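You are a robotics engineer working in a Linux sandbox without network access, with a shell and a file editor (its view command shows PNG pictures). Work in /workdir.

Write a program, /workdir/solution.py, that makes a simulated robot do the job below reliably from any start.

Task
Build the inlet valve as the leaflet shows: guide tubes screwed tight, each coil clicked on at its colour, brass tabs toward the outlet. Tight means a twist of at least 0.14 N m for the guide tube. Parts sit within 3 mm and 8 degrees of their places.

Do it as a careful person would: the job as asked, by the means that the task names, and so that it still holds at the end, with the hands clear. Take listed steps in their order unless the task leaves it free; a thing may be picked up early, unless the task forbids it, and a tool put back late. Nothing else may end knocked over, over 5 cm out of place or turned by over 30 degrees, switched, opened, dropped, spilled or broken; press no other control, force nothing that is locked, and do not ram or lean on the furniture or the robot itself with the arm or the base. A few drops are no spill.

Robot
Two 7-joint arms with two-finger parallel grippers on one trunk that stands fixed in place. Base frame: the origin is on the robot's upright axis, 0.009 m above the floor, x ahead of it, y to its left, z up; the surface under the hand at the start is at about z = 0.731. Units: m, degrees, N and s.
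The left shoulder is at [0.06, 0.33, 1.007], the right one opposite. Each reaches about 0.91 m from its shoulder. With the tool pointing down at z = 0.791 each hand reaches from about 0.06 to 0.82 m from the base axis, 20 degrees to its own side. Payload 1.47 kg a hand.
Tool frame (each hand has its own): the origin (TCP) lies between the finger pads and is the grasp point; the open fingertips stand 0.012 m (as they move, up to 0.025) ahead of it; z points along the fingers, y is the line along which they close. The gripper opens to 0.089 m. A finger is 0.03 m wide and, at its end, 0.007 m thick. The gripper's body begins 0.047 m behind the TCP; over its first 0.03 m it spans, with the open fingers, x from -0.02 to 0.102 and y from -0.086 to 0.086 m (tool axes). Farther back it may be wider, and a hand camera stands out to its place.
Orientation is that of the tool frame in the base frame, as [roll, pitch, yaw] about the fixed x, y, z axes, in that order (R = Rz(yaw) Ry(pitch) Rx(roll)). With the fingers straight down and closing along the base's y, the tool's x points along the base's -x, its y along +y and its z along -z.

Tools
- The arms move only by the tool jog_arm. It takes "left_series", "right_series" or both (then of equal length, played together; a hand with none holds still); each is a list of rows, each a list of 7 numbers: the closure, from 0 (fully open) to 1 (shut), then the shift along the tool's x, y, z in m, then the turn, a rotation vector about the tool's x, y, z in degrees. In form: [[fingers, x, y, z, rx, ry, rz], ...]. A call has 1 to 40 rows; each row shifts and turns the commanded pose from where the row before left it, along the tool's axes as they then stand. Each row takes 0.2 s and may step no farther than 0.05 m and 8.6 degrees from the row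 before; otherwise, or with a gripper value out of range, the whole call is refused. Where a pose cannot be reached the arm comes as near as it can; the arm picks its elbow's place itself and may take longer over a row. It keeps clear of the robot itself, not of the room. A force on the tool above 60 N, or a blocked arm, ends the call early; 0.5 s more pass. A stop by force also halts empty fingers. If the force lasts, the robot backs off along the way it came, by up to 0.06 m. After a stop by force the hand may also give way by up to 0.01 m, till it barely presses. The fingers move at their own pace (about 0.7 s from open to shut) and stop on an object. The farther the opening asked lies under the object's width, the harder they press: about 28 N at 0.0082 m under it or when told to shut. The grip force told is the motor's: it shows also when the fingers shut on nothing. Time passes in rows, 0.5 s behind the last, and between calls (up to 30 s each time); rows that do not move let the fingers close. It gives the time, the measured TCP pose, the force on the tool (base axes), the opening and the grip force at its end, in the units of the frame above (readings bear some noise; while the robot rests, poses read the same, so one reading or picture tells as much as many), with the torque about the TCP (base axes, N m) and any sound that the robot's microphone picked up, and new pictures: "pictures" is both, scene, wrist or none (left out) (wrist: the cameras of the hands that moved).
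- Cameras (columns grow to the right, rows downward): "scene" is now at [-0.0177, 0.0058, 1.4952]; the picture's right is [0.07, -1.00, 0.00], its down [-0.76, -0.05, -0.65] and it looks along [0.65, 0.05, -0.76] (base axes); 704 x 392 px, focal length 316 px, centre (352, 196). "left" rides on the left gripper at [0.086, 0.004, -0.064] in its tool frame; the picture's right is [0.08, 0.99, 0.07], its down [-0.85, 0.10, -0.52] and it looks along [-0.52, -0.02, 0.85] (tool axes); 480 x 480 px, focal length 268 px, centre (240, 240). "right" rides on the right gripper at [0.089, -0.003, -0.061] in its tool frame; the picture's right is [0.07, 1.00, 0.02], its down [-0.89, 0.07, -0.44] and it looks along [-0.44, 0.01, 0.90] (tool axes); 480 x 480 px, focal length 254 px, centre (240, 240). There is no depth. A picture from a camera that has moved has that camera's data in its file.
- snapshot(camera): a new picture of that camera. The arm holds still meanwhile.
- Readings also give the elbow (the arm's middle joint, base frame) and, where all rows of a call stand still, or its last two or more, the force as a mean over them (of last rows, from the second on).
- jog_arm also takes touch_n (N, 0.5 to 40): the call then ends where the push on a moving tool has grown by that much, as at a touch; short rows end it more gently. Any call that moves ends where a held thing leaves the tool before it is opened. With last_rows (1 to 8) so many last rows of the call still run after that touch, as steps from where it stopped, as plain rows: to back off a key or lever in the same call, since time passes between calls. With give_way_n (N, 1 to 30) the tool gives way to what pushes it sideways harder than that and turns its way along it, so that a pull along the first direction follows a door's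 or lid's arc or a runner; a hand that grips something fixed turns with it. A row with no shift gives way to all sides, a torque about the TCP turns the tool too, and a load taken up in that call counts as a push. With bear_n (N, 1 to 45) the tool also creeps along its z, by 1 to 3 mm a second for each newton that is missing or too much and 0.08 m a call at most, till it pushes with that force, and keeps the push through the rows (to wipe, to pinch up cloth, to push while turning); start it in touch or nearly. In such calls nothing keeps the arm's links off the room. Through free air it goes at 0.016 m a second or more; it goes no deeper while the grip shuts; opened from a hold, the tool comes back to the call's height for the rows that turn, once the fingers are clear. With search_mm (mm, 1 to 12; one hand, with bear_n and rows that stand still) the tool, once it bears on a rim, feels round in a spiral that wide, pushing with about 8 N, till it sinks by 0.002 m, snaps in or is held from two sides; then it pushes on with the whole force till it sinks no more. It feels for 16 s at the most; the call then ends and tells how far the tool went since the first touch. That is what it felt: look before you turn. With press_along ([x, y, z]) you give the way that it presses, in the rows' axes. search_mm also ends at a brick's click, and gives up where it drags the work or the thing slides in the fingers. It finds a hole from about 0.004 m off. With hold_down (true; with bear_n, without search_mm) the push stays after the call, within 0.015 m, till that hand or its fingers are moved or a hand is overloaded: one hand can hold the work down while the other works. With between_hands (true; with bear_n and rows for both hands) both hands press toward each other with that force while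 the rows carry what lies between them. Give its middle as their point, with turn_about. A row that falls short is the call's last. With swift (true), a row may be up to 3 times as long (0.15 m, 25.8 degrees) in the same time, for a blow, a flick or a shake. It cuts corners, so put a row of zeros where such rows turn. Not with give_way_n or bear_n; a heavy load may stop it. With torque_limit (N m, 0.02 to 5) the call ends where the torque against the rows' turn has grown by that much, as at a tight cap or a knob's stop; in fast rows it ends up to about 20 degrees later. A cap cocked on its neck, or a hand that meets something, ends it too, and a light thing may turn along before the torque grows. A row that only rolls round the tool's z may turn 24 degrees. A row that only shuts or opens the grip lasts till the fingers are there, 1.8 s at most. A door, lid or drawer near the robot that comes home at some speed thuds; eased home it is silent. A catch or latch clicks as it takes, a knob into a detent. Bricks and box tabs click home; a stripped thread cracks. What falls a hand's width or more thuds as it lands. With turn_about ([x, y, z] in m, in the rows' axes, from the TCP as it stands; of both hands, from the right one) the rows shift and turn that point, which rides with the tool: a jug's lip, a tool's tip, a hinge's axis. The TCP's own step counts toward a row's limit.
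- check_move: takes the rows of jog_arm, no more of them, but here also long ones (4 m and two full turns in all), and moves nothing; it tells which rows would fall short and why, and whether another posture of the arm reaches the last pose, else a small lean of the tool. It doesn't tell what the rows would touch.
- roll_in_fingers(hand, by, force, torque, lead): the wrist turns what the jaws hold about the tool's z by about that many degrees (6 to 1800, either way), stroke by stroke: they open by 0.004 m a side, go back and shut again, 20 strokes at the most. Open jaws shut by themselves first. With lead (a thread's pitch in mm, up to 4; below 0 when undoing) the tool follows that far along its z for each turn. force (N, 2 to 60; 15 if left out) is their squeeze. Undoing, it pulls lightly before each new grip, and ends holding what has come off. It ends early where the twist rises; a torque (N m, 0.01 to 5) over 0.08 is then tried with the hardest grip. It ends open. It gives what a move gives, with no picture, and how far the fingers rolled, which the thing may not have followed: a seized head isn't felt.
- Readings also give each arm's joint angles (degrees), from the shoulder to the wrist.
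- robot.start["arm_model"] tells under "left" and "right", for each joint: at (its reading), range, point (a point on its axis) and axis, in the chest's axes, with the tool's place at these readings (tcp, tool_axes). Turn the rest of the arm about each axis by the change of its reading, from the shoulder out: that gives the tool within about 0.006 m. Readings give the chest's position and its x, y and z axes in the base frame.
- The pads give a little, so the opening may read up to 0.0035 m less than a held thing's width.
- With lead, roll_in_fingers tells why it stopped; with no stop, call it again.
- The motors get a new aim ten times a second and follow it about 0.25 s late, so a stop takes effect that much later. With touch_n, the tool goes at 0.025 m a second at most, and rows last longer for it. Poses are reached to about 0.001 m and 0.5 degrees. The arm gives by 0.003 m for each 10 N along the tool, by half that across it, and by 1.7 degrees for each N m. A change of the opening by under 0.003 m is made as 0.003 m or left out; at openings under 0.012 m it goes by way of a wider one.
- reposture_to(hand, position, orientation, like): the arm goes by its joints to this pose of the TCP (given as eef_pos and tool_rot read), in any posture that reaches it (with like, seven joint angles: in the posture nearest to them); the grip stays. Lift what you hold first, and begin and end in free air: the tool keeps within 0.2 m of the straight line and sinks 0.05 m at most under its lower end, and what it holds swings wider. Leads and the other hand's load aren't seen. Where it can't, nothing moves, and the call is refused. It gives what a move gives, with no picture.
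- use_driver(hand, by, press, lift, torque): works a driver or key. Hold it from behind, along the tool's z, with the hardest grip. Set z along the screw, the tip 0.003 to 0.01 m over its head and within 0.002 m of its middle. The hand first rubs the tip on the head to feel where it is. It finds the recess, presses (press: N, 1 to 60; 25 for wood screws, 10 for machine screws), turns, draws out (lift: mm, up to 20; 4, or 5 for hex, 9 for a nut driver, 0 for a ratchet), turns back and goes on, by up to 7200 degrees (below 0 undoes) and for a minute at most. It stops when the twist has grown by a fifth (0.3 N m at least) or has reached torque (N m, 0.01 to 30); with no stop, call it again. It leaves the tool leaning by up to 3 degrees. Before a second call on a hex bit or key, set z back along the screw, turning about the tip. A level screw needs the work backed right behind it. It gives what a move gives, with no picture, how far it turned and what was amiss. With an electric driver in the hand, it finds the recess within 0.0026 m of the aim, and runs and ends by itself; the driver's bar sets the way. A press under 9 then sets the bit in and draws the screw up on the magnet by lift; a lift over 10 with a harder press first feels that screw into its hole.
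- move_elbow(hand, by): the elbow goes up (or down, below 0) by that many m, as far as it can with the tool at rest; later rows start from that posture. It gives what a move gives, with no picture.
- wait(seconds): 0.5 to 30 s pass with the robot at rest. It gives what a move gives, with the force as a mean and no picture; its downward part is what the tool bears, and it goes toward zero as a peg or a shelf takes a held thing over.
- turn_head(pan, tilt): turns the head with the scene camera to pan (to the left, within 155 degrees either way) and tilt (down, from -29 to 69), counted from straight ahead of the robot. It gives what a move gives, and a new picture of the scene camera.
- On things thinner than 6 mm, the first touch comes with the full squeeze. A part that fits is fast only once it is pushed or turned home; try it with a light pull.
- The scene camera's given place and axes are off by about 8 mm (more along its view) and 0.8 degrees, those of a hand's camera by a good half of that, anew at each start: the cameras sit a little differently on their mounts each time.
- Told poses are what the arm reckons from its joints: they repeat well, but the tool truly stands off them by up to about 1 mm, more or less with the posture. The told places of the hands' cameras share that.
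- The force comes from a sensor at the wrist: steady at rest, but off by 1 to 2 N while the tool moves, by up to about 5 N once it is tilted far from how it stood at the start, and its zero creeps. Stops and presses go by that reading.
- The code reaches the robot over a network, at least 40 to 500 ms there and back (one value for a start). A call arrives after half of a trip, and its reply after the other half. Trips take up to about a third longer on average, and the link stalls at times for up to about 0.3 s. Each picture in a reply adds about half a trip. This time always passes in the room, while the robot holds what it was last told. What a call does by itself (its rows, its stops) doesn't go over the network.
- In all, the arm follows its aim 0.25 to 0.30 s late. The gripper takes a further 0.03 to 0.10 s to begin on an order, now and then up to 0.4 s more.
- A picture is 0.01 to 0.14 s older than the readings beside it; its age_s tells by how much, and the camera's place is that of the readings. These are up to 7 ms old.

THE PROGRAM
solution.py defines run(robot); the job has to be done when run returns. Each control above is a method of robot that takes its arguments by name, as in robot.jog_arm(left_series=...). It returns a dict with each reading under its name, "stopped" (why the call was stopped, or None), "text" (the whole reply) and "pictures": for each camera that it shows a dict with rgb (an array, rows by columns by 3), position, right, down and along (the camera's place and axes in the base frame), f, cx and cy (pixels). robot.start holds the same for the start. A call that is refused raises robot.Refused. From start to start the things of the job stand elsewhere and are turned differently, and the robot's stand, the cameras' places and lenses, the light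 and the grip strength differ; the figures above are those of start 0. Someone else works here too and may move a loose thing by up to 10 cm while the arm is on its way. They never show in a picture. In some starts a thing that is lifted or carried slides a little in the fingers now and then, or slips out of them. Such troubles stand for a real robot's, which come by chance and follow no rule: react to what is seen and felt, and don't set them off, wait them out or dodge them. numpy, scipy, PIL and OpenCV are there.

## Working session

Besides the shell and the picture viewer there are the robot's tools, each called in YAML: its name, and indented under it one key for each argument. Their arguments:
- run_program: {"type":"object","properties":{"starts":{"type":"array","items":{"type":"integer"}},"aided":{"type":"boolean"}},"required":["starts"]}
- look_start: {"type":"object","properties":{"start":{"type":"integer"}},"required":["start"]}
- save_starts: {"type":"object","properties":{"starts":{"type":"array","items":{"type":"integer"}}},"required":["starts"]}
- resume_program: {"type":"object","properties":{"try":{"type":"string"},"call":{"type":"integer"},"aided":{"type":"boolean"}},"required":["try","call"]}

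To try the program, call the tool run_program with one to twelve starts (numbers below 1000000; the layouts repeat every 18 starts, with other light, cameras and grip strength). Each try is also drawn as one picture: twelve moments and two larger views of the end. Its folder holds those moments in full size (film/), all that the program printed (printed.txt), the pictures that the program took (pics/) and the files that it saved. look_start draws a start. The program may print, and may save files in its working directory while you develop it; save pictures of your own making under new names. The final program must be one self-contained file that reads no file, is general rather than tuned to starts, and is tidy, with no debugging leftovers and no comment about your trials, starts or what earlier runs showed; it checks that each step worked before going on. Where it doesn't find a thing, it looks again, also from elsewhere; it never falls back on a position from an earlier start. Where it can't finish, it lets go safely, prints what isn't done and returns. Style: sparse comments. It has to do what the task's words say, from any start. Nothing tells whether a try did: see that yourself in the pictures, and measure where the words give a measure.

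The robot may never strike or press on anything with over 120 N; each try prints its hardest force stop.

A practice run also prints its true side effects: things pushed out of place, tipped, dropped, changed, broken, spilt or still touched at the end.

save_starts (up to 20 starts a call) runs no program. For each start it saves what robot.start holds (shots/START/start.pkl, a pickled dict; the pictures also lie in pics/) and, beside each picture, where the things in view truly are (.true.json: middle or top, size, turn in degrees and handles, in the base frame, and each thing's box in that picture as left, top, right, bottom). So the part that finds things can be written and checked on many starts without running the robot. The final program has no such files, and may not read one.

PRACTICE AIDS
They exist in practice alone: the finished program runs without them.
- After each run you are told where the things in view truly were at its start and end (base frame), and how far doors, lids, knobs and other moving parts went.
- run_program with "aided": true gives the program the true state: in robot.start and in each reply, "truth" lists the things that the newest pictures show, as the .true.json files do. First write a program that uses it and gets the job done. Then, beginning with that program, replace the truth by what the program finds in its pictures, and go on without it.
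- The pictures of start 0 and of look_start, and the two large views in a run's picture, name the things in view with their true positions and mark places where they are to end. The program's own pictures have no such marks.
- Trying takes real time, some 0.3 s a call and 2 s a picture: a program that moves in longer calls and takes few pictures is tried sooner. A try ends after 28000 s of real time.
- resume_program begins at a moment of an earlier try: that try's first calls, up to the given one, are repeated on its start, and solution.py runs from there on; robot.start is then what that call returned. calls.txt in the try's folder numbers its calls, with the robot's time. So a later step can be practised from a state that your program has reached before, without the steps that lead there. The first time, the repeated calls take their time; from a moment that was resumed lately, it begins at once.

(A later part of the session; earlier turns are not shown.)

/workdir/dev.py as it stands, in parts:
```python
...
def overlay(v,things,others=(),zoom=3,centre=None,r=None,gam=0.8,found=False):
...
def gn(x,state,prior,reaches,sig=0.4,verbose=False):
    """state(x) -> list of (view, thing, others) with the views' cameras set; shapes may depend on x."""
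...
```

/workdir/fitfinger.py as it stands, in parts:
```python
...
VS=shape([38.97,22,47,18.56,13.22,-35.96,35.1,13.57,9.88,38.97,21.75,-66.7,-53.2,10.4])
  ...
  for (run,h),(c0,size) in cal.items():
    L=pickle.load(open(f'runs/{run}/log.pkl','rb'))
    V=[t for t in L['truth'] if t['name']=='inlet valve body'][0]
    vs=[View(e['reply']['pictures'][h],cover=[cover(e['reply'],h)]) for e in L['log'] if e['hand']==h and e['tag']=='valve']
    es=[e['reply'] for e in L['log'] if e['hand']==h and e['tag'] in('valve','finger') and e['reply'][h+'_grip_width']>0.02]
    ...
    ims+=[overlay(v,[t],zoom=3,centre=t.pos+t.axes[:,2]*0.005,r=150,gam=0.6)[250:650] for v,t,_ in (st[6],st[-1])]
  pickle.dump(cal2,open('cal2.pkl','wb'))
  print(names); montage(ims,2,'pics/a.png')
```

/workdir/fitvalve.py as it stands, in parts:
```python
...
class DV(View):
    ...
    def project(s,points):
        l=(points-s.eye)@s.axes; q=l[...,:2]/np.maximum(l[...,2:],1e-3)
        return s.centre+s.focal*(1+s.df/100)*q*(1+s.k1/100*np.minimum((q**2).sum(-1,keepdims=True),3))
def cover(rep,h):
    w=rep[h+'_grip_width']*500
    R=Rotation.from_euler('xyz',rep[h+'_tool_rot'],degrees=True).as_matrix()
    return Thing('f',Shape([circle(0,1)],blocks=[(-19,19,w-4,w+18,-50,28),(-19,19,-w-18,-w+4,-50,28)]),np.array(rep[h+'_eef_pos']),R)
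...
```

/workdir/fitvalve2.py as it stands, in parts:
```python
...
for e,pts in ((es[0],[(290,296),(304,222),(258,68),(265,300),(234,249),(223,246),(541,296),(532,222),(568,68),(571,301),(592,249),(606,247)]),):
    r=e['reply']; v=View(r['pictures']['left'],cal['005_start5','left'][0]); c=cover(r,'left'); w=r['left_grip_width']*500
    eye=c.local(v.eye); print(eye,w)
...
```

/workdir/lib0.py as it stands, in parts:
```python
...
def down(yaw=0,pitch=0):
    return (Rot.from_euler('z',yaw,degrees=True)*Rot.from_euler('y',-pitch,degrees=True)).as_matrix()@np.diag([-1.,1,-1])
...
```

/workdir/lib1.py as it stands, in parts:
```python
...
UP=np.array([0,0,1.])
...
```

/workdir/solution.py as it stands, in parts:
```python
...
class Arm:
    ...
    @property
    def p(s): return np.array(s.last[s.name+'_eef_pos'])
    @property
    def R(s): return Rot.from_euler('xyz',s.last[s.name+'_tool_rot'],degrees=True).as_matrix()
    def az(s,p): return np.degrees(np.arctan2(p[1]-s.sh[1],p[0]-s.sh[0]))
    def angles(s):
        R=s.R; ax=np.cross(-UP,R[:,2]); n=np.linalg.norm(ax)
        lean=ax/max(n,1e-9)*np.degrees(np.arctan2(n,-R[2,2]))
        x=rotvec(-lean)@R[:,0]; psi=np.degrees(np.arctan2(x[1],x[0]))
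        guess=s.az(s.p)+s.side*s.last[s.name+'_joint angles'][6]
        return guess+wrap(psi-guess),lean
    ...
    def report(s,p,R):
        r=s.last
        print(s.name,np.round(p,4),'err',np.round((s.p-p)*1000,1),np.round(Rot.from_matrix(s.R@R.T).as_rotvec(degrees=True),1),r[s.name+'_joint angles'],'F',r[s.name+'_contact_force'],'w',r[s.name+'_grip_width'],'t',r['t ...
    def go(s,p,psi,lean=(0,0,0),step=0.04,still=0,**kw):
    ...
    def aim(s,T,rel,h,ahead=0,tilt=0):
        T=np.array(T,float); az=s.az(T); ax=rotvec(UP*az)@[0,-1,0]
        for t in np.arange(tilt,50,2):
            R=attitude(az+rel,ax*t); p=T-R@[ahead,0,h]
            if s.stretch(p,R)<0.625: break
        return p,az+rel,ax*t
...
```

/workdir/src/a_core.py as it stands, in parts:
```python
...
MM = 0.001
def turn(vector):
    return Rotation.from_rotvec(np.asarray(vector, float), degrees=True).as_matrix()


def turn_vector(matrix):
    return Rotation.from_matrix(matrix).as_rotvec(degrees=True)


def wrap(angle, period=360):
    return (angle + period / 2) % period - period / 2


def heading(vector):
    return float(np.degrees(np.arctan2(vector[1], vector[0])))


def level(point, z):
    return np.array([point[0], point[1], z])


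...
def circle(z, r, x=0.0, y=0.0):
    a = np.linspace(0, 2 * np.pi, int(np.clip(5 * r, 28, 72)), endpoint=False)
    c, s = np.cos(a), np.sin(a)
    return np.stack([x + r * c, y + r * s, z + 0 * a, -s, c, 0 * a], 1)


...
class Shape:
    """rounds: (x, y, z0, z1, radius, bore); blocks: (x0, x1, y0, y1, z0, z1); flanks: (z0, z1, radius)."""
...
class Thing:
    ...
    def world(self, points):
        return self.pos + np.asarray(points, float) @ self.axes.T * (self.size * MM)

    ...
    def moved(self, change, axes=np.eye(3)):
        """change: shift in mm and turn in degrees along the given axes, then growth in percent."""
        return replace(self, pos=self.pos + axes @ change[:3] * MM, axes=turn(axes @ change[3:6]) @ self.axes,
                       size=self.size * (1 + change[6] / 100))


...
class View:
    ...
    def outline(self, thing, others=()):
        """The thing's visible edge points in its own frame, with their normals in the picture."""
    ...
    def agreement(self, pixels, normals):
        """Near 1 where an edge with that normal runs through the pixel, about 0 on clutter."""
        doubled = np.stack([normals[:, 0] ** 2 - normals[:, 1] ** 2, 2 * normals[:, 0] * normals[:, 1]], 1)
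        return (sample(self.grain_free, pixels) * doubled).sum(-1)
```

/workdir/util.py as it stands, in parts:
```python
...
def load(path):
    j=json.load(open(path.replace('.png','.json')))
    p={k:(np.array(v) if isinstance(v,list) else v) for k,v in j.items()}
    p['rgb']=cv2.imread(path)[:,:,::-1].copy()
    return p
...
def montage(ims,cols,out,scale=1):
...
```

View /workdir/pics/a.png

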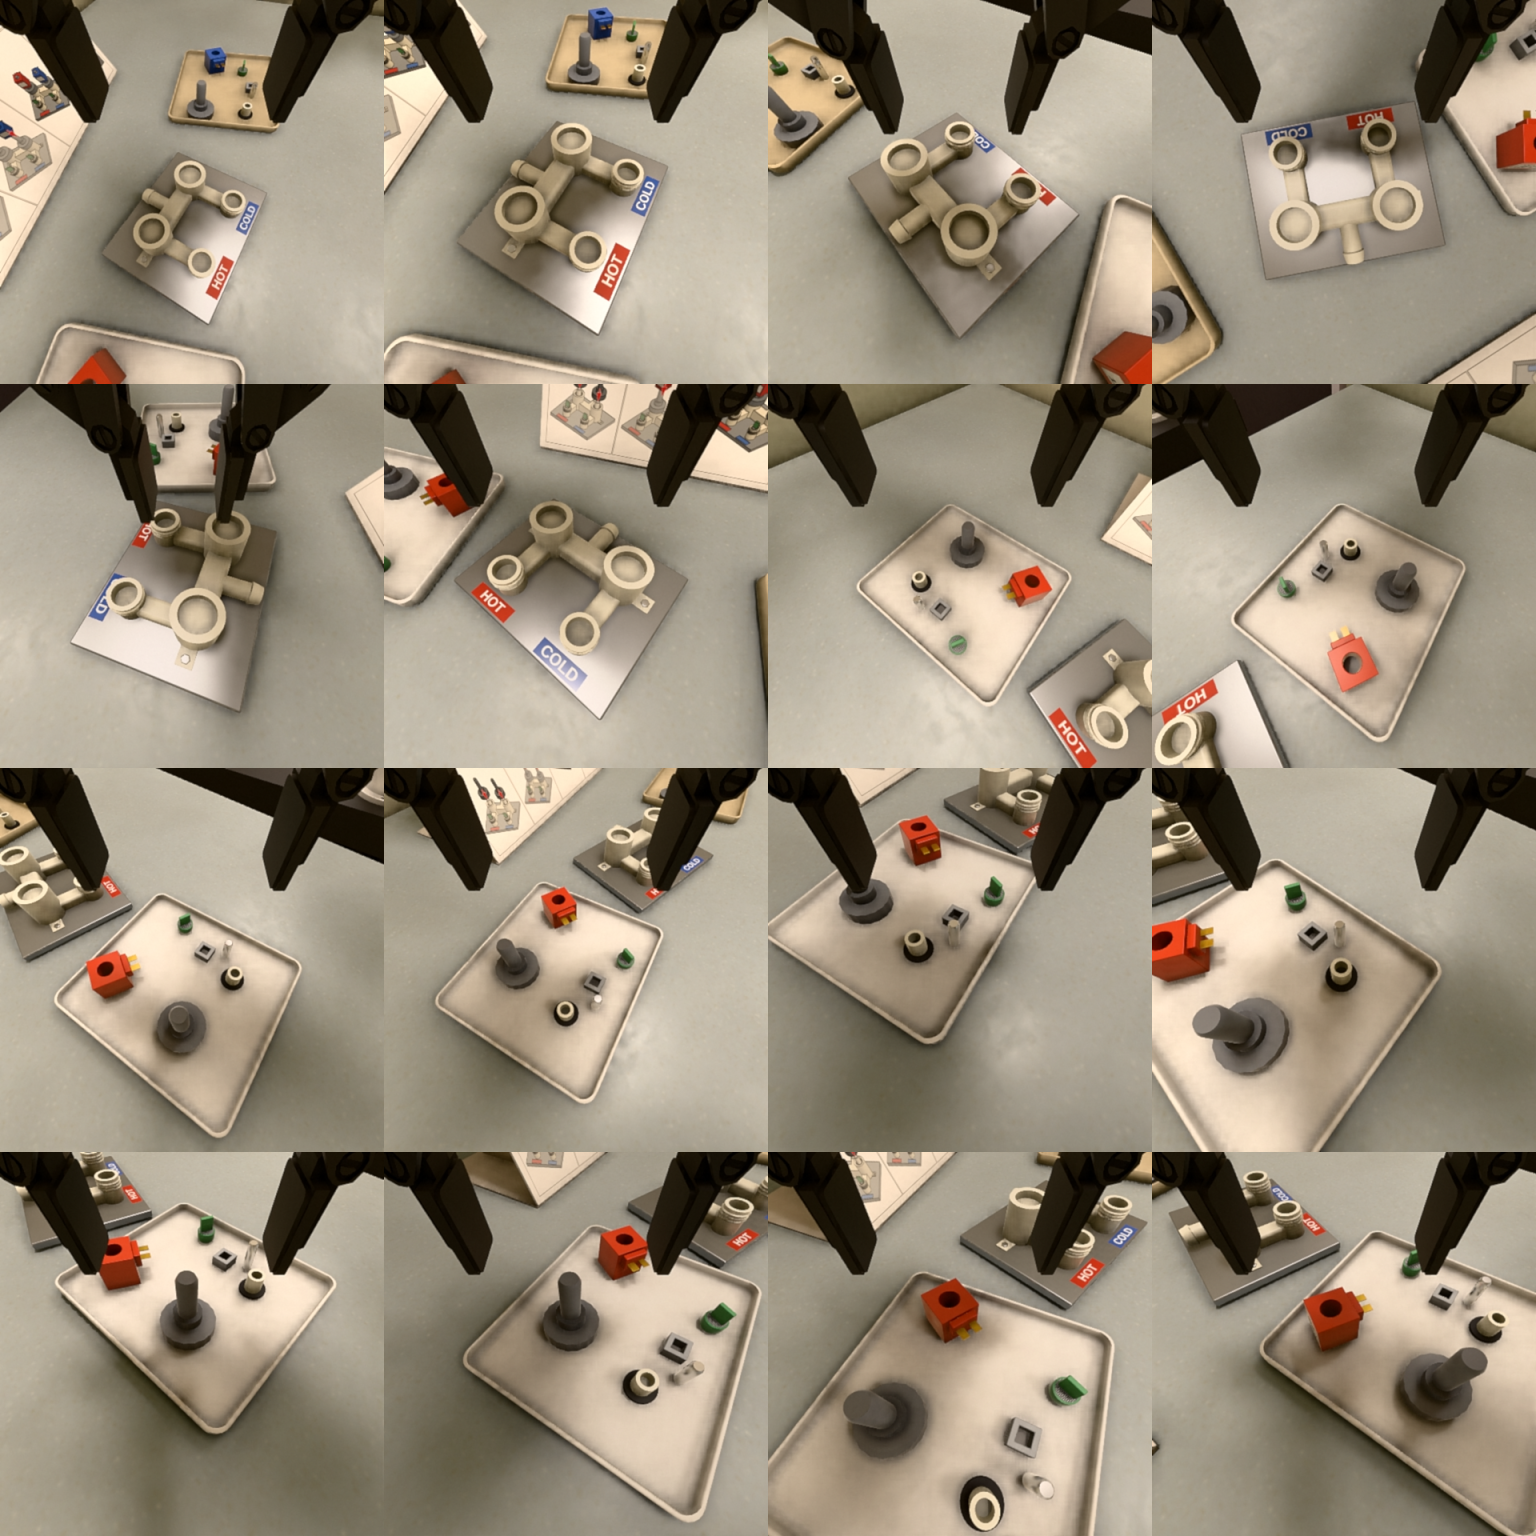

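```bash
cd /workdir && cat > fitdepth.py <<'E'
from dev import *
from fitvalve import cover
from fitfinger import VS
cal=pickle.load(open('cal2.pkl','rb')); ims=[]
for (run,h),(c0,size,vp) in cal.items():
    L=pickle.load(open(f'runs/{run}/log.pkl','rb'))
    V=[t for t in L['truth'] if t['name']=='inlet valve body'][0]
    vs=[View(e['reply']['pictures'][h],c0,cover=[cover(e['reply'],h)]) for e in L['log'] if e['hand']==h and e['tag']=='valve']
    t0=Thing('v',VS,vp,turn(UP*V['yaw']),size)
    x,_,m=gn(np.zeros(7),lambda x:[(v,t0.moved(x),()) for v in vs],[1,1,1,.1,.1,1,.1],[3,2,1.5])
    t=t0.moved(x); print(run,h,(t.pos*1000),t.yaw,t.size)
    for nm,y,top,r in(('boss',22,47,13.22),('inlet',-35.96,35.1,9.88)):
        sc=[]
        for d in np.arange(2,20,0.5):
            s=[]
            for v in vs:
                for sx in(-38.97,38.97):
                    u=replace(t,shape=Shape([circle(top-d,r,sx,y)],[(sx,y,0,top,r+5,r)]))
                    P,n=v.outline(u)
                    if len(P): s+=list(v.agreement(v.project(u.world(P))[None],n)[0])
            sc.append(np.mean(s))
        print(nm,np.arange(2,20,0.5)[np.argmax(sc)],np.round(sc,2))
    ims+=[overlay(vs[i],[],zoom=3,centre=t.world([0,0,30]),r=130) for i in (4,)]
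montage(ims,2,'pics/a.png')
E
python3 fitdepth.py; ls pics
```

```text
005_start5 left [635.46  25.05 732.94] -106.9487653644159 1.0284690738762536
boss 2.0 [0.92 0.85 0.76 0.68 0.64 0.63 0.66 0.7  0.74 0.76 0.76 0.75 0.72 0.67 0.62 0.59 0.56 0.55 0.55 0.54 0.54 0.53 0.52 0.51 0.49 0.48 0.46 0.43 0.4  0.38 0.36 0.34 0.32 0.31 0.29 0.28]
inlet 2.0 [0.96 0.93 0.88 0.82 0.75 0.68 0.63 0.58 0.53 0.49 0.48 0.52 0.58 0.64 0.66 0.67 0.67 0.65 0.62 0.55 0.5  0.43 0.39 0.37 0.37 0.36 0.34 0.33 0.34 0.34 0.33 0.32 0.31 0.29 0.27 0.26]
005_start5 right [635.31  24.88 734.6 ] -106.8964168556739 1.0214922290095854
boss 2.0 [0.89 0.81 0.71 0.62 0.56 0.52 0.52 0.55 0.6  0.62 0.62 0.6  0.57 0.54 0.51 0.5  0.5  0.5  0.5  0.5  0.49 0.48 0.47 0.46 0.44 0.43 0.41 0.4  0.37 0.34 0.31 0.28 0.26 0.25 0.22 0.21]
inlet 2.0 [0.95 0.92 0.87 0.81 0.74 0.66 0.58 0.52 0.48 0.44 0.44 0.45 0.51 0.57 0.61 0.62 0.61 0.58 0.54 0.47 0.4  0.35 0.32 0.29 0.27 0.26 0.26 0.25 0.25 0.24 0.23 0.24 0.24 0.23 0.23 0.23]
005_start4 left [687.05 -20.7  733.6 ] -105.4429791744958 1.0243493234607144
boss 2.0 [0.86 0.75 0.65 0.58 0.55 0.54 0.54 0.62 0.72 0.75 0.75 0.73 0.66 0.57 0.49 0.45 0.44 0.44 0.45 0.46 0.46 0.46 0.45 0.43 0.41 0.39 0.37 0.35 0.33 0.32 0.32 0.29 0.27 0.25 0.24 0.22]
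inlet 2.0 [0.91 0.84 0.76 0.69 0.62 0.58 0.54 0.51 0.49 0.49 0.51 0.56 0.63 0.68 0.72 0.72 0.7  0.65 0.57 0.46 0.35 0.28 0.24 0.23 0.24 0.24 0.24 0.24 0.22 0.21 0.21 0.22 0.22 0.23 0.22 0.23]
005_start4 right [686.88 -20.1  732.93] -105.30154403824686 1.0262758364681084
boss 2.0 [0.84 0.7  0.6  0.54 0.52 0.52 0.54 0.61 0.68 0.71 0.7  0.66 0.61 0.56 0.51 0.5  0.5  0.52 0.54 0.54 0.55 0.54 0.52 0.51 0.49 0.45 0.42 0.38 0.36 0.34 0.32 0.29 0.27 0.24 0.22 0.2 ]
inlet 2.0 [0.92 0.86 0.79 0.71 0.65 0.59 0.55 0.53 0.51 0.49 0.47 0.49 0.57 0.66 0.7  0.72 0.7  0.67 0.61 0.52 0.43 0.37 0.32 0.3  0.3  0.3  0.31 0.31 0.29 0.27 0.26 0.24 0.24 0.24 0.23 0.23]
a.png
b.png
m0.png
m1.png
```

View /workdir/pics/a.png

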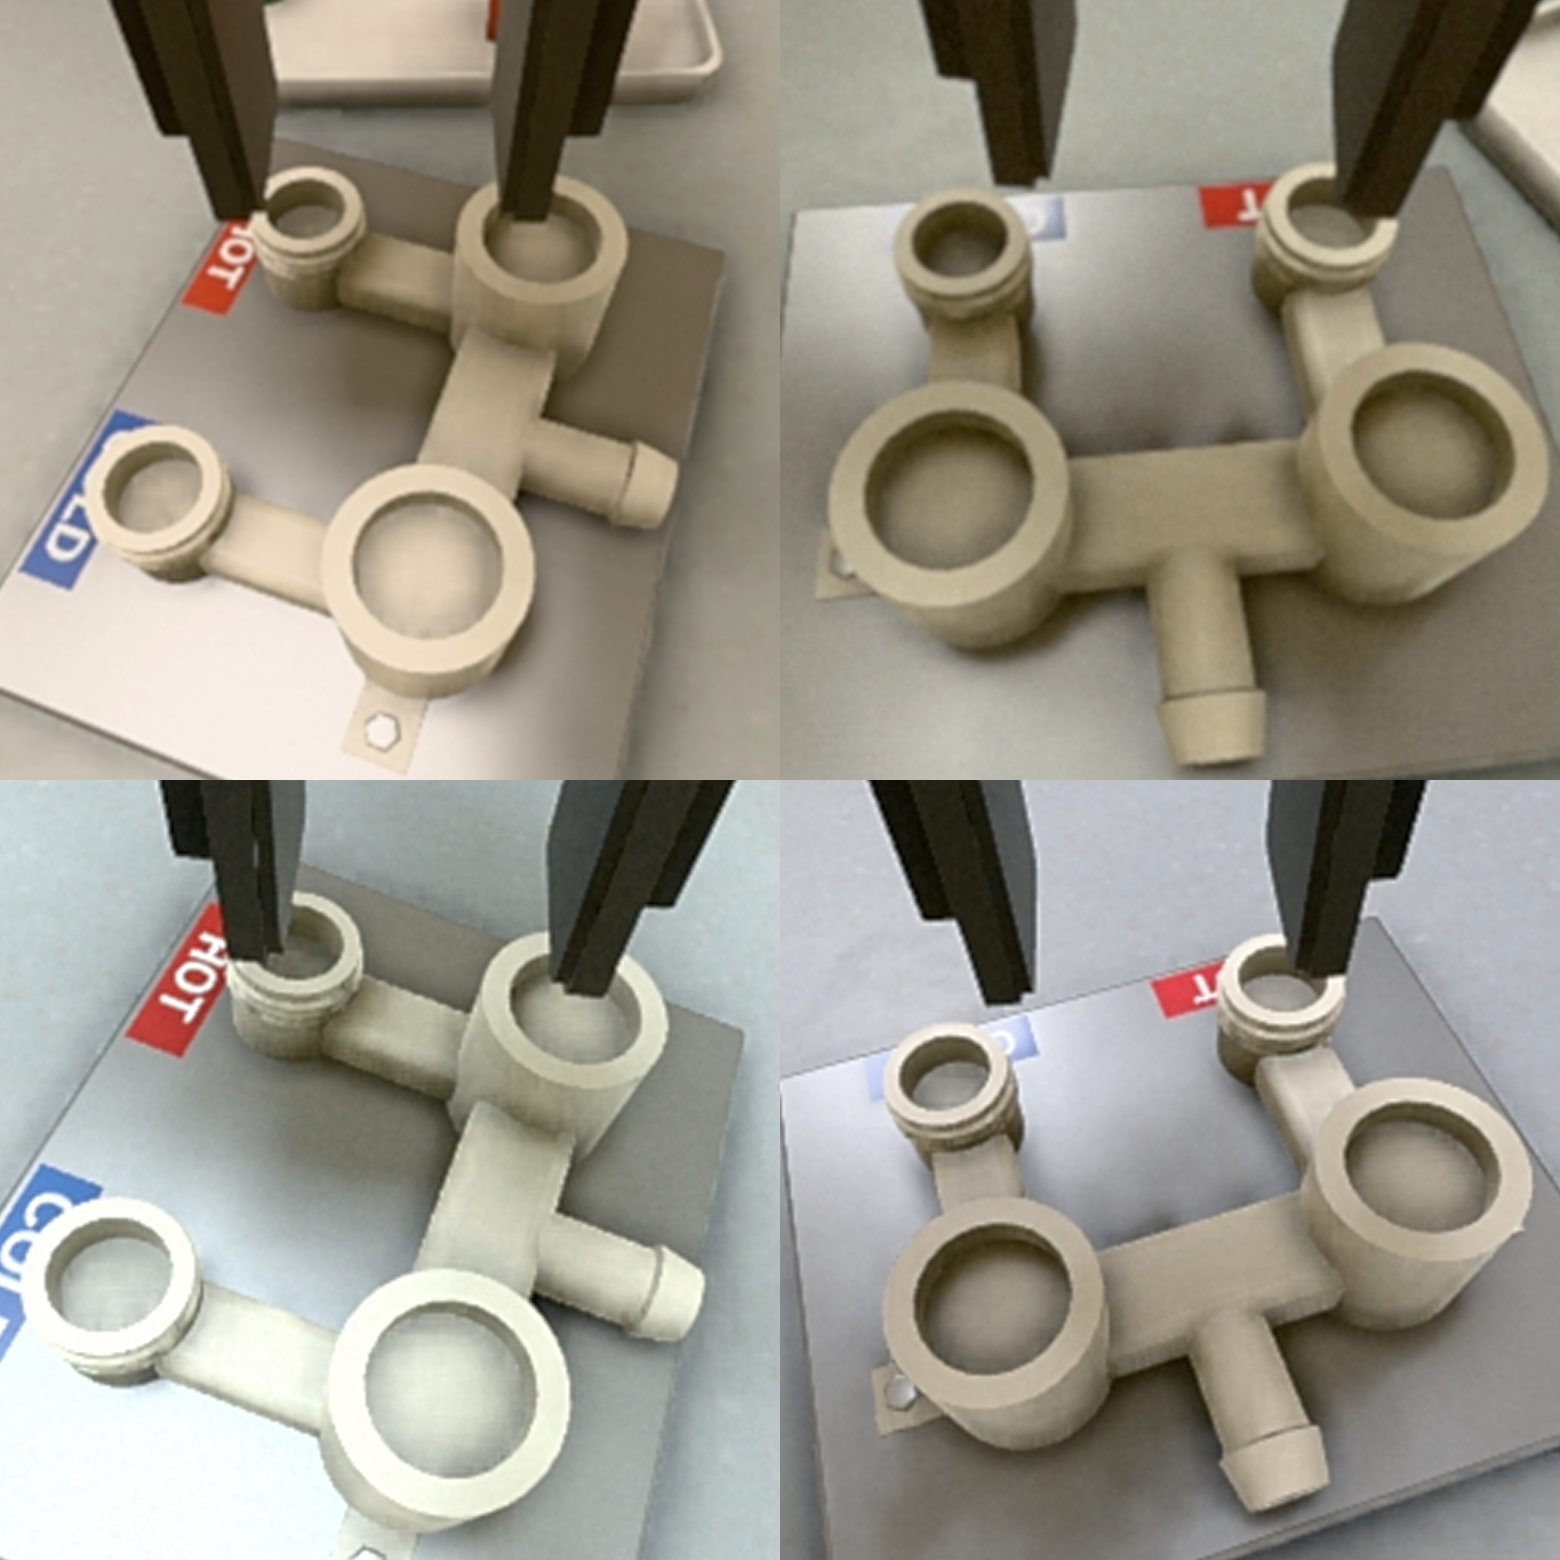

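```bash
cd /workdir && python3 - <<'E'
import pickle
d=pickle.load(open('shots/5/start.pkl','rb'))
for j in d['arm_model']['left']['joints'] if 'joints' in d['arm_model']['left'] else d['arm_model']['left'].items(): print(j)
print(d['text'])
E
cat > src/c_arm.py <<'E'


# ---- Arms ----

FULL_OPENING = 0.089


def fingertip(opening):
    """How far the fingertips stand ahead of the TCP."""
    return np.sqrt(0.055 ** 2 - (opening / 2 - 0.009) ** 2) - 0.031


@dataclass
class Pose:
    """A tool pose: the heading of the camera's side, not wrapped, and the lean off straight down."""
    pos: np.ndarray
    psi: float
    lean: np.ndarray = field(default_factory=lambda: np.zeros(3))

    @property
    def axes(self):
        return turn(self.lean) @ turn(UP * self.psi) * (1, -1, -1)

    @staticmethod
    def of(pos, axes, psi_near):
        hinge = np.cross(axes[:, 2], UP)
        lean = hinge / max(norm(hinge), 1e-9) * np.degrees(np.arctan2(norm(hinge), -axes[2, 2]))
        return Pose(pos, psi_near + wrap(heading(turn(-lean) @ axes[:, 0]) - psi_near), lean)

    def shifted(self, shift):
        return Pose(self.pos + shift, self.psi, self.lean)

    def swung(self, angle, pivot):
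        swing = turn(UP * angle)
        return Pose(pivot + swing @ (self.pos - pivot), self.psi + angle, swing @ self.lean)

    def toward(self, other, share):
        return Pose(self.pos + (other.pos - self.pos) * share, self.psi + (other.psi - self.psi) * share,
                    self.lean + (other.lean - self.lean) * share)
E
cat > exp1.py <<'E'

import pickle
class Arm:
    def __init__(s,robot,name):
        s.robot=robot; s.name=name; s.last=robot.start; s.grip=0.0
        s.side=1 if name=='left' else -1
        s.sh=np.array([0.06,0.33*s.side,1.007]); s.log=[]
        s.aim=s.pose
    def az(s,p): return heading(p-s.sh)
    @property
    def pose(s):
        p=np.array(s.last[s.name+'_eef_pos']); R=Rotation.from_euler('xyz',s.last[s.name+'_tool_rot'],degrees=True).as_matrix()
        return Pose.of(p,R,s.az(p)+s.side*s.last[s.name+'_joint angles'][6])
    def rep(s,tag,r):
        s.last=r; p=s.pose; s.log.append(dict(tag=tag,hand=s.name,reply=r))
        print(len(s.log),tag,'t',r['t'],np.round(p.pos*1000,1),round(p.psi,1),'err',np.round((p.pos-s.aim.pos)*1000,1),round(p.psi-s.aim.psi,1),np.round(p.lean-s.aim.lean,1)[:2],'F',r[s.name+'_contact_force'],'T',r[s.name+'_torque'],'w',r[s.name+'_grip_width'],r[s.name+'_grasp_force'],'|',r['stopped'],[l for l in r['text'].split('\n') if not l.startswith(('chest','head','left_','right_','t:','left joints','right joints'))])
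        return r
    def go(s,tag,*poses,w=None,step=0.04,still=0,tstep=8,**kw):
        if w is not None: s.grip=float(np.clip(1-w/0.089,0,1))
        rows=[]
        for q in poses:
            a=s.aim; n=int(max(1,np.ceil(norm(q.pos-a.pos)/step),np.ceil((abs(q.psi-a.psi)+norm(q.lean-a.lean))/tstep)))
            for i in range(1,n+1):
                b=a.toward(q,i/n); R=s.aim.axes
                rows.append([s.grip,*(R.T@(b.pos-s.aim.pos)).tolist(),*turn_vector(R.T@b.axes).tolist()]); s.aim=b
        rows+=[[s.grip,0,0,0,0,0,0]]*max(still,0 if rows else 1)
        for i in range(0,len(rows),40):
            r=s.robot.jog_arm(**{s.name+'_series':rows[i:i+40]},**(kw if i+40>=len(rows) else {}))
        s.rep(tag,r)
        if r['stopped'] or 'bear_n' in kw: s.aim=s.pose
        return r
def run(robot):
    a=Arm(robot,'left'); T=robot.start['truth']; s=1.025; z0=0.7337
    p=np.array([0.56,0.28,0.95]); psi=90*np.sign(a.pose.psi)
    a.rep('post',robot.reposture_to(hand='left',position=p.tolist(),orientation=Rotation.from_matrix(Pose(p,psi).axes).as_euler('xyz',degrees=True).tolist(),like=[-a.az(p),5,0,112,0,63,psi-a.az(p)])); a.aim=Pose(p,psi)
    V=Thing('v',None,np.array([0.6354,0.025,z0]),turn(UP*-106.95),s)
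    P={'filter':([0.578,0.21],-25),'dia':([0.603,0.295],40),'plu':([0.581,0.272],45),'tube':([0.677,0.283],0),'coil':([0.675+.0077*np.sin(np.radians(62)),0.195-.0077*np.cos(np.radians(62))],152)}
    spec={'filter':(3.4,12,[-38.97,-35.96,35.1],9.5,73),'dia':(15.3,9.5,[-38.97,22,47],7,0),'plu':(8.8,18.5,[-38.97,22,59],16,0),'tube':(45.6,3,[-38.97,22,47],8,-60),'coil':(31.6,12,[-38.97,22,95],36,-17)}
    for k,(xy,psi) in P.items():
        w,h,tgt,depth,psi2=spec[k]; w*=s*MM; dz=h*s*MM+fingertip(w)
        g=Pose(level(xy,z0+0.004*s+dz),psi)
        a.go(k+' above',Pose(level(a.aim.pos,0.9),a.aim.psi),Pose(level(xy,0.9),psi),g.shifted(UP*0.06),w=w+0.014,still=4,pictures='wrist')
        a.go('down',g,touch_n=5,still=3)
        a.go('close',w=max(w-0.003,0) if k not in('filter','coil') else 0,still=3,pictures='wrist')
        q=Pose(V.world(tgt)+UP*dz,psi2)
        a.go('hover',Pose(level(xy,0.9),psi),Pose(level(q.pos,0.9),psi2),q.shifted(UP*(0.006 if k!='tube' else 0.03)),still=4,pictures='wrist')
        print('rim z',q.pos[2])
        a.go('touch',q.shifted(-UP*(depth*s+2)*MM),step=0.002,touch_n=3,pictures='wrist')
        a.go('rest',still=3)
        if k=='tube':
            a.go('search',still=3,bear_n=8,search_mm=3,pictures='wrist')
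            for i in range(3):
                r=a.rep('roll',robot.roll_in_fingers(hand='left',by=720,force=15,torque=0.2,lead=2)); a.aim=a.pose
                a.go('pic',w=r['left_grip_width'],still=2,pictures='wrist')
                if r['stopped']: break
        else:
            a.go('search',still=3,bear_n=25 if k=='coil' else 10,search_mm=3,pictures='wrist')
        a.go('open',w=w+0.012,still=2)
        a.go('up',a.aim.shifted(UP*0.06),still=4,pictures='wrist')
    pickle.dump(dict(log=a.log,truth=T),open('log.pkl','wb'))
E
cat src/a_core.py src/c_arm.py exp1.py > solution.py
```

```text
('at', [-42.66, -14.99, 2.91, 123.43, 0.8, 71.56, 139.91])
('range', [[-175.0, 175.0], [-116.0, 118.0], [-175.0, 175.0], [-3.0, 181.0], [-175.0, 175.0], [-95.0, 178.0], [-175.0, 175.0]])
('point', [[0.06, 0.33, 0.0], [0.06, 0.33, 0.0], [0.0043, 0.2786, 0.283], [0.0433, 0.311, 0.2966], [0.3113, 0.5353, 0.2617], [0.3113, 0.5353, 0.2617], [0.3694, 0.5842, 0.1647]])
('axis', [[0.0, 0.0, -1.0], [-0.6776, 0.7354, 0.0], [0.1902, 0.1753, -0.966], [-0.6408, 0.7676, 0.0131], [-0.7256, -0.6111, 0.3165], [-0.6442, 0.7648, -0.0002], [0.0, 0.0002, 1.0]])
('slides', [False, False, False, False, False, False, False])
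('tcp', [0.3694, 0.5842, 0.0149])
('tool_axes', [[-1.0, -0.0004, 0.0], [-0.0004, 1.0, -0.0002], [0.0, -0.0002, -1.0]])
t: 0.0
left_eef_pos: [0.3696, 0.584, 1.022]
left_tool_rot: [-180.0, 0.0, -180.0]
left_contact_force: [0.0, 0.0, 0.0]
left_torque: [0.0, 0.0, 0.0]
left_grip_width: 0.0888
left_grasp_force: 0.0
left_joint angles: [-42.7, -15.0, 2.9, 123.4, 0.8, 71.6, 139.9]
left_elbow: [0.043, 0.3109, 1.304]
right_eef_pos: [0.4525, -0.2799, 0.9949]
right_tool_rot: [-180.0, 0.0, 179.9]
right_contact_force: [0.0, 0.0, 0.0]
right_torque: [0.0, 0.0, 0.0]
right_grip_width: 0.0888
right_grasp_force: 0.0
right_joint angles: [86.7, -43.0, -62.3, 125.4, -37.7, 80.4, -140.2]
right_elbow: [0.0961, -0.514, 1.2379]
chest position: [-0.0, 0.0002, 1.0069]
chest axes: [[1.0, -0.0003, 0.0], [0.0003, 1.0, 0.0], [0.0, 0.0, 1.0]]
head pan, tilt: [-2.3, 49.3]
```

run_program:
  starts: [5]
  aided: true

```text
start 5: the program ran to its end; ended at 230 s after 48 calls; force stops 0; side effects: none; picture: runs/008_start5/film.png
truly, at the start (base frame, m): inlet valve body middle [0.636, 0.025, 0.758], turned -107.0 degrees; diaphragm middle [0.603, 0.295, 0.748], turned 166.0 degrees; plunger middle [0.581, 0.272, 0.752], turned -164.0 degrees; filter screen middle [0.578, 0.21, 0.75], turned -25.0 degrees; diaphragm middle [0.587, -0.186, 0.748], turned -33.0 degrees; plunger middle [0.58, -0.234, 0.752], turned -50.0 degrees; filter screen middle [0.604, -0.299, 0.75], turned 91.0 degrees; guide tube middle [0.677, 0.283, 0.767], turned 118.0 degrees; red coil middle [0.675, 0.195, 0.753], turned 62.0 degrees; guide tube middle [0.663, -0.173, 0.767], turned -121.0 degrees; blue coil middle [0.658, -0.299, 0.753], turned 29.0 degrees; beige parts tray middle [0.63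, -0.25, 0.741], turned -86.0 degrees
truly, at the end (base frame, m): inlet valve body middle [0.644, 0.026, 0.758], turned -109.0 degrees; diaphragm middle [0.598, 0.307, 0.748], turned 158.0 degrees; plunger middle [0.678, 0.056, 0.782], turned -113.0 degrees; filter screen middle [0.622, 0.075, 0.772], turned 69.0 degrees; diaphragm middle [0.587, -0.186, 0.748], turned -33.0 degrees; plunger middle [0.58, -0.234, 0.752], turned -50.0 degrees; filter screen middle [0.604, -0.299, 0.75], turned 91.0 degrees; guide tube middle [0.613, 0.041, 0.76], turned -138.0 degrees; red coil middle [0.672, 0.054, 0.801], turned -108.0 degrees; guide tube middle [0.663, -0.173, 0.767], turned -121.0 degrees; blue coil middle [0.658, -0.299, 0.753], turned 29.0 degrees; white parts tray middle [0.641, 0.256, 0.741], turned -86.0 degrees; valve leaflet middle [0.934, -0.044, 0.865], turned -86.0 degrees; beige parts tray middle [0.63, -0.25, 0.741], turned -86.0 degrees
7 | None []
35 search t 154.9 [665.1  61.3 804.9] -60.0 err [ -4.    4.9 -15.2] -0.2 [-0.  -0.9] F [-0.4, 0.4, 0.8] T [-0.06, -0.01, 0.0] w 0.0474 16.5 | stopped in row 3 (left hand): it sank and bears again, or is held from two sides; the commanded pose is now the measured one ['the left tool went since the first touch: [-0.0045, 0.0051, -0.0147]', 'stopped in row 3 (left hand): it sank and bears again, or is held from two sides; the commanded pose is now the measured one']
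36 roll t 176.3 [665.7  61.7 807.2] -20.1 err [0.6 0.4 2.3] 39.9 [-0.  -0.1] F [0.0, 0.6, 0.7] T [-0.09, 0.03, -0.01] w 0.0089 28.0 | the grip shut on nothing ['fingers rolled: 140.0', 'strokes: 2', 'stopped: the grip shut on nothing']
37 pic t 178.0 [665.7  61.8 807.3] -20.1 err [0.  0.1 0.1] 0.0 [0. 0.] F [0.1, 0.2, 0.4] T [-0.06, 0.04, 0.0] w 0.0089 2.6 | None []
38 open t 179.7 [665.8  62.  807.3] -20.1 err [0.1 0.3 0.1] 0.0 [0. 0.] F [-0.2, 0.5, -0.1] T [-0.08, -0.02, 0.0] w 0.0588 0.1 | None []
39 up t 181.7 [665.6  62.  867.3] -20.1 err [-0.1  0.3  0.1] 0.0 [0. 0.] F [0.2, 0.5, -0.1] T [-0.08, 0.02, 0.0] w 0.0588 0.0 | None []
40 coil above t 188.6 [682.1 191.6 833.3] 152.0 err [ 0.3  0.2 -0.3] 0.0 [-0.  -0.1] F [-0.2, 0.6, 0.4] T [-0.1, -0.01, 0.0] w 0.0459 0.1 | None []
41 down t 192.5 [682.1 191.3 773.7] 152.0 err [ 0.3 -0.1  0.1] 0.0 [-0.  -0.1] F [0.0, 0.6, 0.3] T [-0.09, 0.01, 0.0] w 0.0459 0.0 | None []
42 close t 194.3 [682.5 192.  774.3] 152.1 err [0.7 0.6 0.7] 0.1 [ 0.1 -0.3] F [0.7, 2.2, 1.2] T [-0.01, -0.05, 0.01] w 0.0329 28.2 | None []
43 hover t 201.4 [668.7  56.6 872.4] -17.0 err [ 0.1 -0.  -0.5] -0.0 [0.1 0.1] F [0.0, 0.8, -0.7] T [-0.12, 0.01, 0.0] w 0.0329 28.3 | None []
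rim z 0.8669023507058614
44 touch t 206.9 [669.5  56.5 827.1] -17.0 err [ 0.9 -0.1 -0.9] -0.0 [0.1 0.1] F [-0.1, 0.6, 0.0] T [-0.09, -0.02, 0.0] w 0.0329 27.6 | None []
45 rest t 208.4 [669.4  56.6 827. ] -17.0 err [ 0.8 -0.  -1. ] -0.0 [0.1 0.1] F [0.1, 0.3, 0.0] T [-0.04, 0.01, 0.0] w 0.0329 27.8 | None []
46 search t 225.7 [671.   55.7 822.5] -17.2 err [ 2.4 -0.9 -5.5] -0.2 [ 0.8 -0. ] F [1.1, 0.1, 6.0] T [-0.05, -0.17, 0.0] w 0.0329 27.8 | None ['the left tool went since the first touch: [0.0012, -0.0004, -0.0026]']
47 open t 228.1 [671.3  55.8 822.5] -17.2 err [0.3 0.1 0. ] 0.0 [-0.  -0.1] F [-0.2, 0.3, -0.2] T [-0.05, -0.03, 0.0] w 0.044 0.0 | None []
48 up t 230.1 [669.2  56.3 876.3] -16.7 err [-1.8  0.6 -6.2] 0.5 [-0.   0.3] F [0.2, 0.7, 0.1] T [-0.11, 0.03, 0.0] w 0.044 0.1 | None []
```

```bash
cd /workdir && cut -c1-420 runs/008_start5/printed.txt | head -42
```

```text
1 post t 1.9 [559.9 278.6 949.1] 89.8 err [ 190.3 -305.4  -72.9] -90.2 [0.2 0.1] F [-0.1, 0.0, 0.1] T [-0.01, 0.0, 0.01] w 0.0888 0.1 | None []
2 filter above t 7.3 [577.7 209.9 833.7] -25.1 err [-0.3 -0.1  0.1] -0.1 [ 0.1 -0. ] F [-0.1, 0.1, -0.2] T [-0.01, -0.02, 0.0] w 0.0181 0.1 | None []
3 down t 11.2 [577.9 210.  773.6] -25.1 err [-0.1  0.  -0. ] -0.1 [ 0.1 -0. ] F [0.1, 0.1, 0.2] T [-0.01, 0.02, 0.0] w 0.0181 0.0 | None []
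4 close t 12.8 [578.  210.  773.7] -25.1 err [0.  0.  0.1] -0.1 [ 0.1 -0. ] F [0.0, 0.1, 0.2] T [-0.02, 0.0, 0.0] w 0.0041 25.9 | None []
5 hover t 18.5 [611.5  73.5 811.6] 72.9 err [-0.3 -0.5  0.1] -0.1 [ 0.1 -0. ] F [-0.2, 0.3, 0.3] T [-0.04, -0.03, 0.0] w 0.0041 26.1 | None []
rim z 0.8054965672494495
6 touch t 21.5 [611.5  73.9 795.1] 72.9 err [-0.3 -0.1  1.3] -0.1 [0.1 0.1] F [-0.1, 0.5, 0.8] T [-0.05, 0.01, -0.01] w 0.0041 25.6 | stopped in row 9 (left hand): the force on the tool changed by as much as was asked; the commanded pose now lies on the row's line, as far along as the tool got ["stopped in row 9 (left hand): the force on the tool changed by as much as was asked; the commanded pose now lies on the row
7 rest t 23.1 [611.7  73.9 795.1] 72.9 err [0.2 0.  0. ] -0.0 [-0.  -0.1] F [0.0, 0.3, 0.5] T [-0.04, 0.0, -0.01] w 0.0041 25.6 | None []
8 search t 40.4 [609.   72.3 795.1] 72.6 err [-2.5 -1.6  0. ] -0.3 [-0.4 -0.6] F [3.5, 0.4, 6.7] T [-0.01, -0.07, -0.01] w 0.0041 25.9 | None ['the left tool went since the first touch: [-0.0029, -0.0013, -0.0001]']
9 open t 42.3 [609.1  72.3 795.1] 72.5 err [0.1 0.  0. ] -0.1 [-0.  0.] F [-0.1, 0.2, 0.1] T [-0.02, -0.01, -0.01] w 0.0159 0.0 | None []
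10 up t 44.5 [605.   71.5 848.3] 73.0 err [-4.  -0.8 -6.8] 0.4 [0.5 0.5] F [-0.4, 0.1, 0.0] T [-0.02, -0.05, -0.01] w 0.0159 0.1 | None []
11 dia above t 48.2 [596.9 294.5 826.1] 40.3 err [-6.1 -0.5 -5.4] 0.3 [0.5 0.4] F [-0.2, 0.1, 0.0] T [-0.02, -0.02, -0.01] w 0.03 0.0 | None []
12 down t 52.1 [596.5 294.3 766.3] 40.3 err [-6.5 -0.7 -5.2] 0.3 [0.5 0.4] F [0.0, 0.2, 0.5] T [-0.04, -0.02, -0.01] w 0.03 0.0 | None []
13 close t 54.1 [596.1 295.9 766.7] 40.4 err [-6.9  0.9 -4.8] 0.4 [0.4 0.6] F [-0.8, 1.1, 1.6] T [-0.03, 0.0, 0.0] w 0.0137 2.0 | stopped in row 3 (left hand): the held thing left the tool; the commanded pose is now the measured one ['stopped in row 3 (left hand): the held thing left the tool; the commanded pose is now the measured one']
14 hover t 58.4 [669.1  56.5 821.4] 0.1 err [ 0.5 -0.1 -0.2] 0.1 [0.1 0.1] F [-0.2, 0.1, 0.0] T [-0.01, -0.03, -0.01] w 0.0126 0.2 | None []
rim z 0.8156002922673524
15 touch t 62.0 [669.1  56.7 807.2] 0.1 err [0.5 0.1 0.8] 0.1 [0.1 0.1] F [0.5, -0.2, 0.8] T [0.02, 0.0, 0.0] w 0.0126 0.0 | stopped in row 8 (left hand): the force on the tool changed by as much as was asked; the commanded pose now lies on the row's line, as far along as the tool got ["stopped in row 8 (left hand): the force on the tool changed by as much as was asked; the commanded pose now lies on the row's line, 
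16 rest t 64.3 [669.1  56.7 807.9] 0.1 err [0.  0.  0.7] 0.0 [0. 0.] F [0.0, 0.2, 0.2] T [-0.03, 0.0, 0.0] w 0.0126 0.1 | None []
17 search t 81.7 [666.6  56.2 806.9] -1.1 err [-2.5 -0.5 -0.3] -1.2 [-0.6 -0.5] F [2.1, -0.9, 8.3] T [-0.1, 0.0, 0.05] w 0.0118 0.1 | None ['the left tool went since the first touch: [-0.003, -0.0003, -0.0001]']
18 open t 83.6 [666.2  56.8 807. ] -1.1 err [-0.4  0.6  0.1] 0.0 [ 0.1 -0. ] F [0.0, 0.2, 0.1] T [-0.03, 0.0, 0.0] w 0.0281 0.0 | None []
19 up t 85.6 [663.5  57.5 859.3] -0.1 err [-3.1  1.3 -7.6] 1.0 [0.6 0.4] F [-0.4, 0.5, 0.1] T [-0.07, -0.05, -0.01] w 0.0281 0.0 | None []
20 plu above t 89.1 [573.7 272.  835.7] 46.2 err [-7.3  0.  -4.9] 1.2 [0.6 0.3] F [0.0, 0.1, 0.5] T [-0.02, 0.01, 0.0] w 0.0233 0.1 | None []
21 down t 93.0 [572.9 272.3 775.5] 46.2 err [-8.1  0.3 -5.1] 1.2 [0.6 0.3] F [-0.4, 0.3, 0.5] T [-0.04, -0.05, 0.0] w 0.0233 0.1 | None []
22 close t 94.8 [573.1 272.2 775.6] 46.2 err [-7.9  0.2 -5. ] 1.2 [0.6 0.3] F [-0.2, 0.3, 0.6] T [-0.05, -0.03, 0.0] w 0.0092 19.6 | None []
23 hover t 98.8 [665.8  58.2 835.8] 1.1 err [-2.8  1.6 -7.2] 1.1 [0.6 0.5] F [0.2, 0.4, 0.2] T [-0.06, 0.03, 0.0] w 0.0092 19.9 | None []
rim z 0.8369539199852563
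24 touch t 102.4 [665.1  58.3 810.9] 1.1 err [-3.5  1.7 -7.7] 1.1 [0.6 0.5] F [0.0, 0.2, 0.6] T [-0.04, 0.02, 0.0] w 0.0092 19.5 | None []
25 rest t 103.9 [665.1  58.4 811. ] 1.1 err [-3.5  1.8 -7.6] 1.1 [0.6 0.5] F [0.1, 0.0, 0.2] T [-0.01, 0.03, 0.0] w 0.0092 19.8 | None []
26 search t 121.3 [666.8  60.9 810.7] 0.9 err [-1.8  4.3 -7.9] 0.9 [ 0.1 -0.1] F [-1.8, -0.1, 9.4] T [-0.04, -0.07, -0.01] w 0.0092 20.1 | None ['the left tool went since the first touch: [0.0002, 0.0032, -0.0001]']
27 open t 123.2 [666.8  61.2 810.8] 1.0 err [0.  0.3 0.1] 0.1 [0. 0.] F [-0.2, 0.1, 0.3] T [-0.02, -0.03, 0.0] w 0.0211 0.0 | None []
28 up t 125.2 [665.   62.4 863.4] 1.0 err [-1.8  1.5 -7.3] 0.1 [0.6 0.5] F [-0.3, 0.2, 0.0] T [-0.03, -0.04, 0.0] w 0.0211 0.0 | None []
29 tube above t 128.7 [673.7 284.6 817.2] 0.2 err [-3.3  1.6 -5.8] 0.2 [0.4 0.5] F [0.0, 0.4, 0.1] T [-0.06, 0.0, -0.01] w 0.0611 0.0 | None []
30 down t 132.4 [673.4 285.2 759. ] 0.2 err [-3.6  2.2 -4. ] 0.2 [0.4 0.5] F [-0.6, 0.5, 1.2] T [-0.06, -0.02, -0.01] w 0.0611 0.4 | stopped in row 4 (left hand): the force on the tool changed by as much as was asked; the commanded pose now lies on the row's line, as far along as the tool got ["stopped in row 4 (left hand): the force on the tool changed by as much as was asked; the commanded pose now lies on the row'
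31 close t 134.2 [674.7 284.8 761.1] -0.1 err [ 1.3 -0.4  2.1] -0.3 [-0.2 -0.3] F [-0.9, -0.6, 4.4] T [-0.21, -0.07, -0.03] w 0.0474 16.8 | None []
32 hover t 138.7 [668.6  56.8 836.7] -59.8 err [-0.   0.2 -0.3] 0.2 [-0.  -0.1] F [0.0, 0.6, 0.0] T [-0.09, 0.0, 0.0] w 0.0474 16.5 | None []
rim z 0.8070395761896815
33 touch t 141.9 [669.1  56.4 820.1] -59.8 err [ 0.5 -0.2 23.3] 0.2 [-0.  -0.1] F [0.0, 0.2, 0.6] T [-0.03, -0.02, 0.0] w 0.0474 16.7 | stopped in row 12 (left hand): the force on the tool changed by as much as was asked; the commanded pose now lies on the row's line, as far along as the tool got ["stopped in row 12 (left hand): the force on the tool changed by as much as was asked; the commanded pose now lies on the
34 rest t 143.4 [669.1  56.4 820.2] -59.8 err [0.  0.  0.1] 0.0 [0. 0.] F [0.0, 0.2, 0.2] T [-0.04, -0.01, -0.01] w 0.0474 16.7 | None []
35 search t 154.9 [665.1  61.3 804.9] -60.0 err [ -4.    4.9 -15.2] -0.2 [-0.  -0.9] F [-0.4, 0.4, 0.8] T [-0.06, -0.01, 0.0] w 0.0474 16.5 | stopped in row 3 (left hand): it sank and bears again, or is held from two sides; the commanded pose is now the measured one ['the left tool went since the first touch: [-0.0045, 0.0051, -0.0147]', 'stopped in row 3 (left hand): it sank and bears again, or is held from two side
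36 roll t 176.3 [665.7  61.7 807.2] -20.1 err [0.6 0.4 2.3] 39.9 [-0.  -0.1] F [0.0, 0.6, 0.7] T [-0.09, 0.03, -0.01] w 0.0089 28.0 | the grip shut on nothing ['fingers rolled: 140.0', 'strokes: 2', 'stopped: the grip shut on nothing']
37 pic t 178.0 [665.7  61.8 807.3] -20.1 err [0.  0.1 0.1] 0.0 [0. 0.] F [0.1, 0.2, 0.4] T [-0.06, 0.04, 0.0] w 0.0089 2.6 | None []
38 open t 179.7 [665.8  62.  807.3] -20.1 err [0.1 0.3 0.1] 0.0 [0. 0.] F [-0.2, 0.5, -0.1] T [-0.08, -0.02, 0.0] w 0.0588 0.1 | None []
```

```bash
cd /workdir && python3 - <<'E'
from dev import *
L=pickle.load(open('runs/008_start5/log.pkl','rb'))
ims=[]
for i,e in enumerate(L['log']):
    if e['reply'].get('pictures'):
        im=e['reply']['pictures']['left']['rgb'][::-1,::-1][20:320,90:390].copy()
        cv2.putText(im,f"{i+1} {e['tag']}",(3,292),0,0.5,(255,0,255),1); ims.append(im)
montage(ims,6,'pics/a.png')
E
```

```text
(no output)
```

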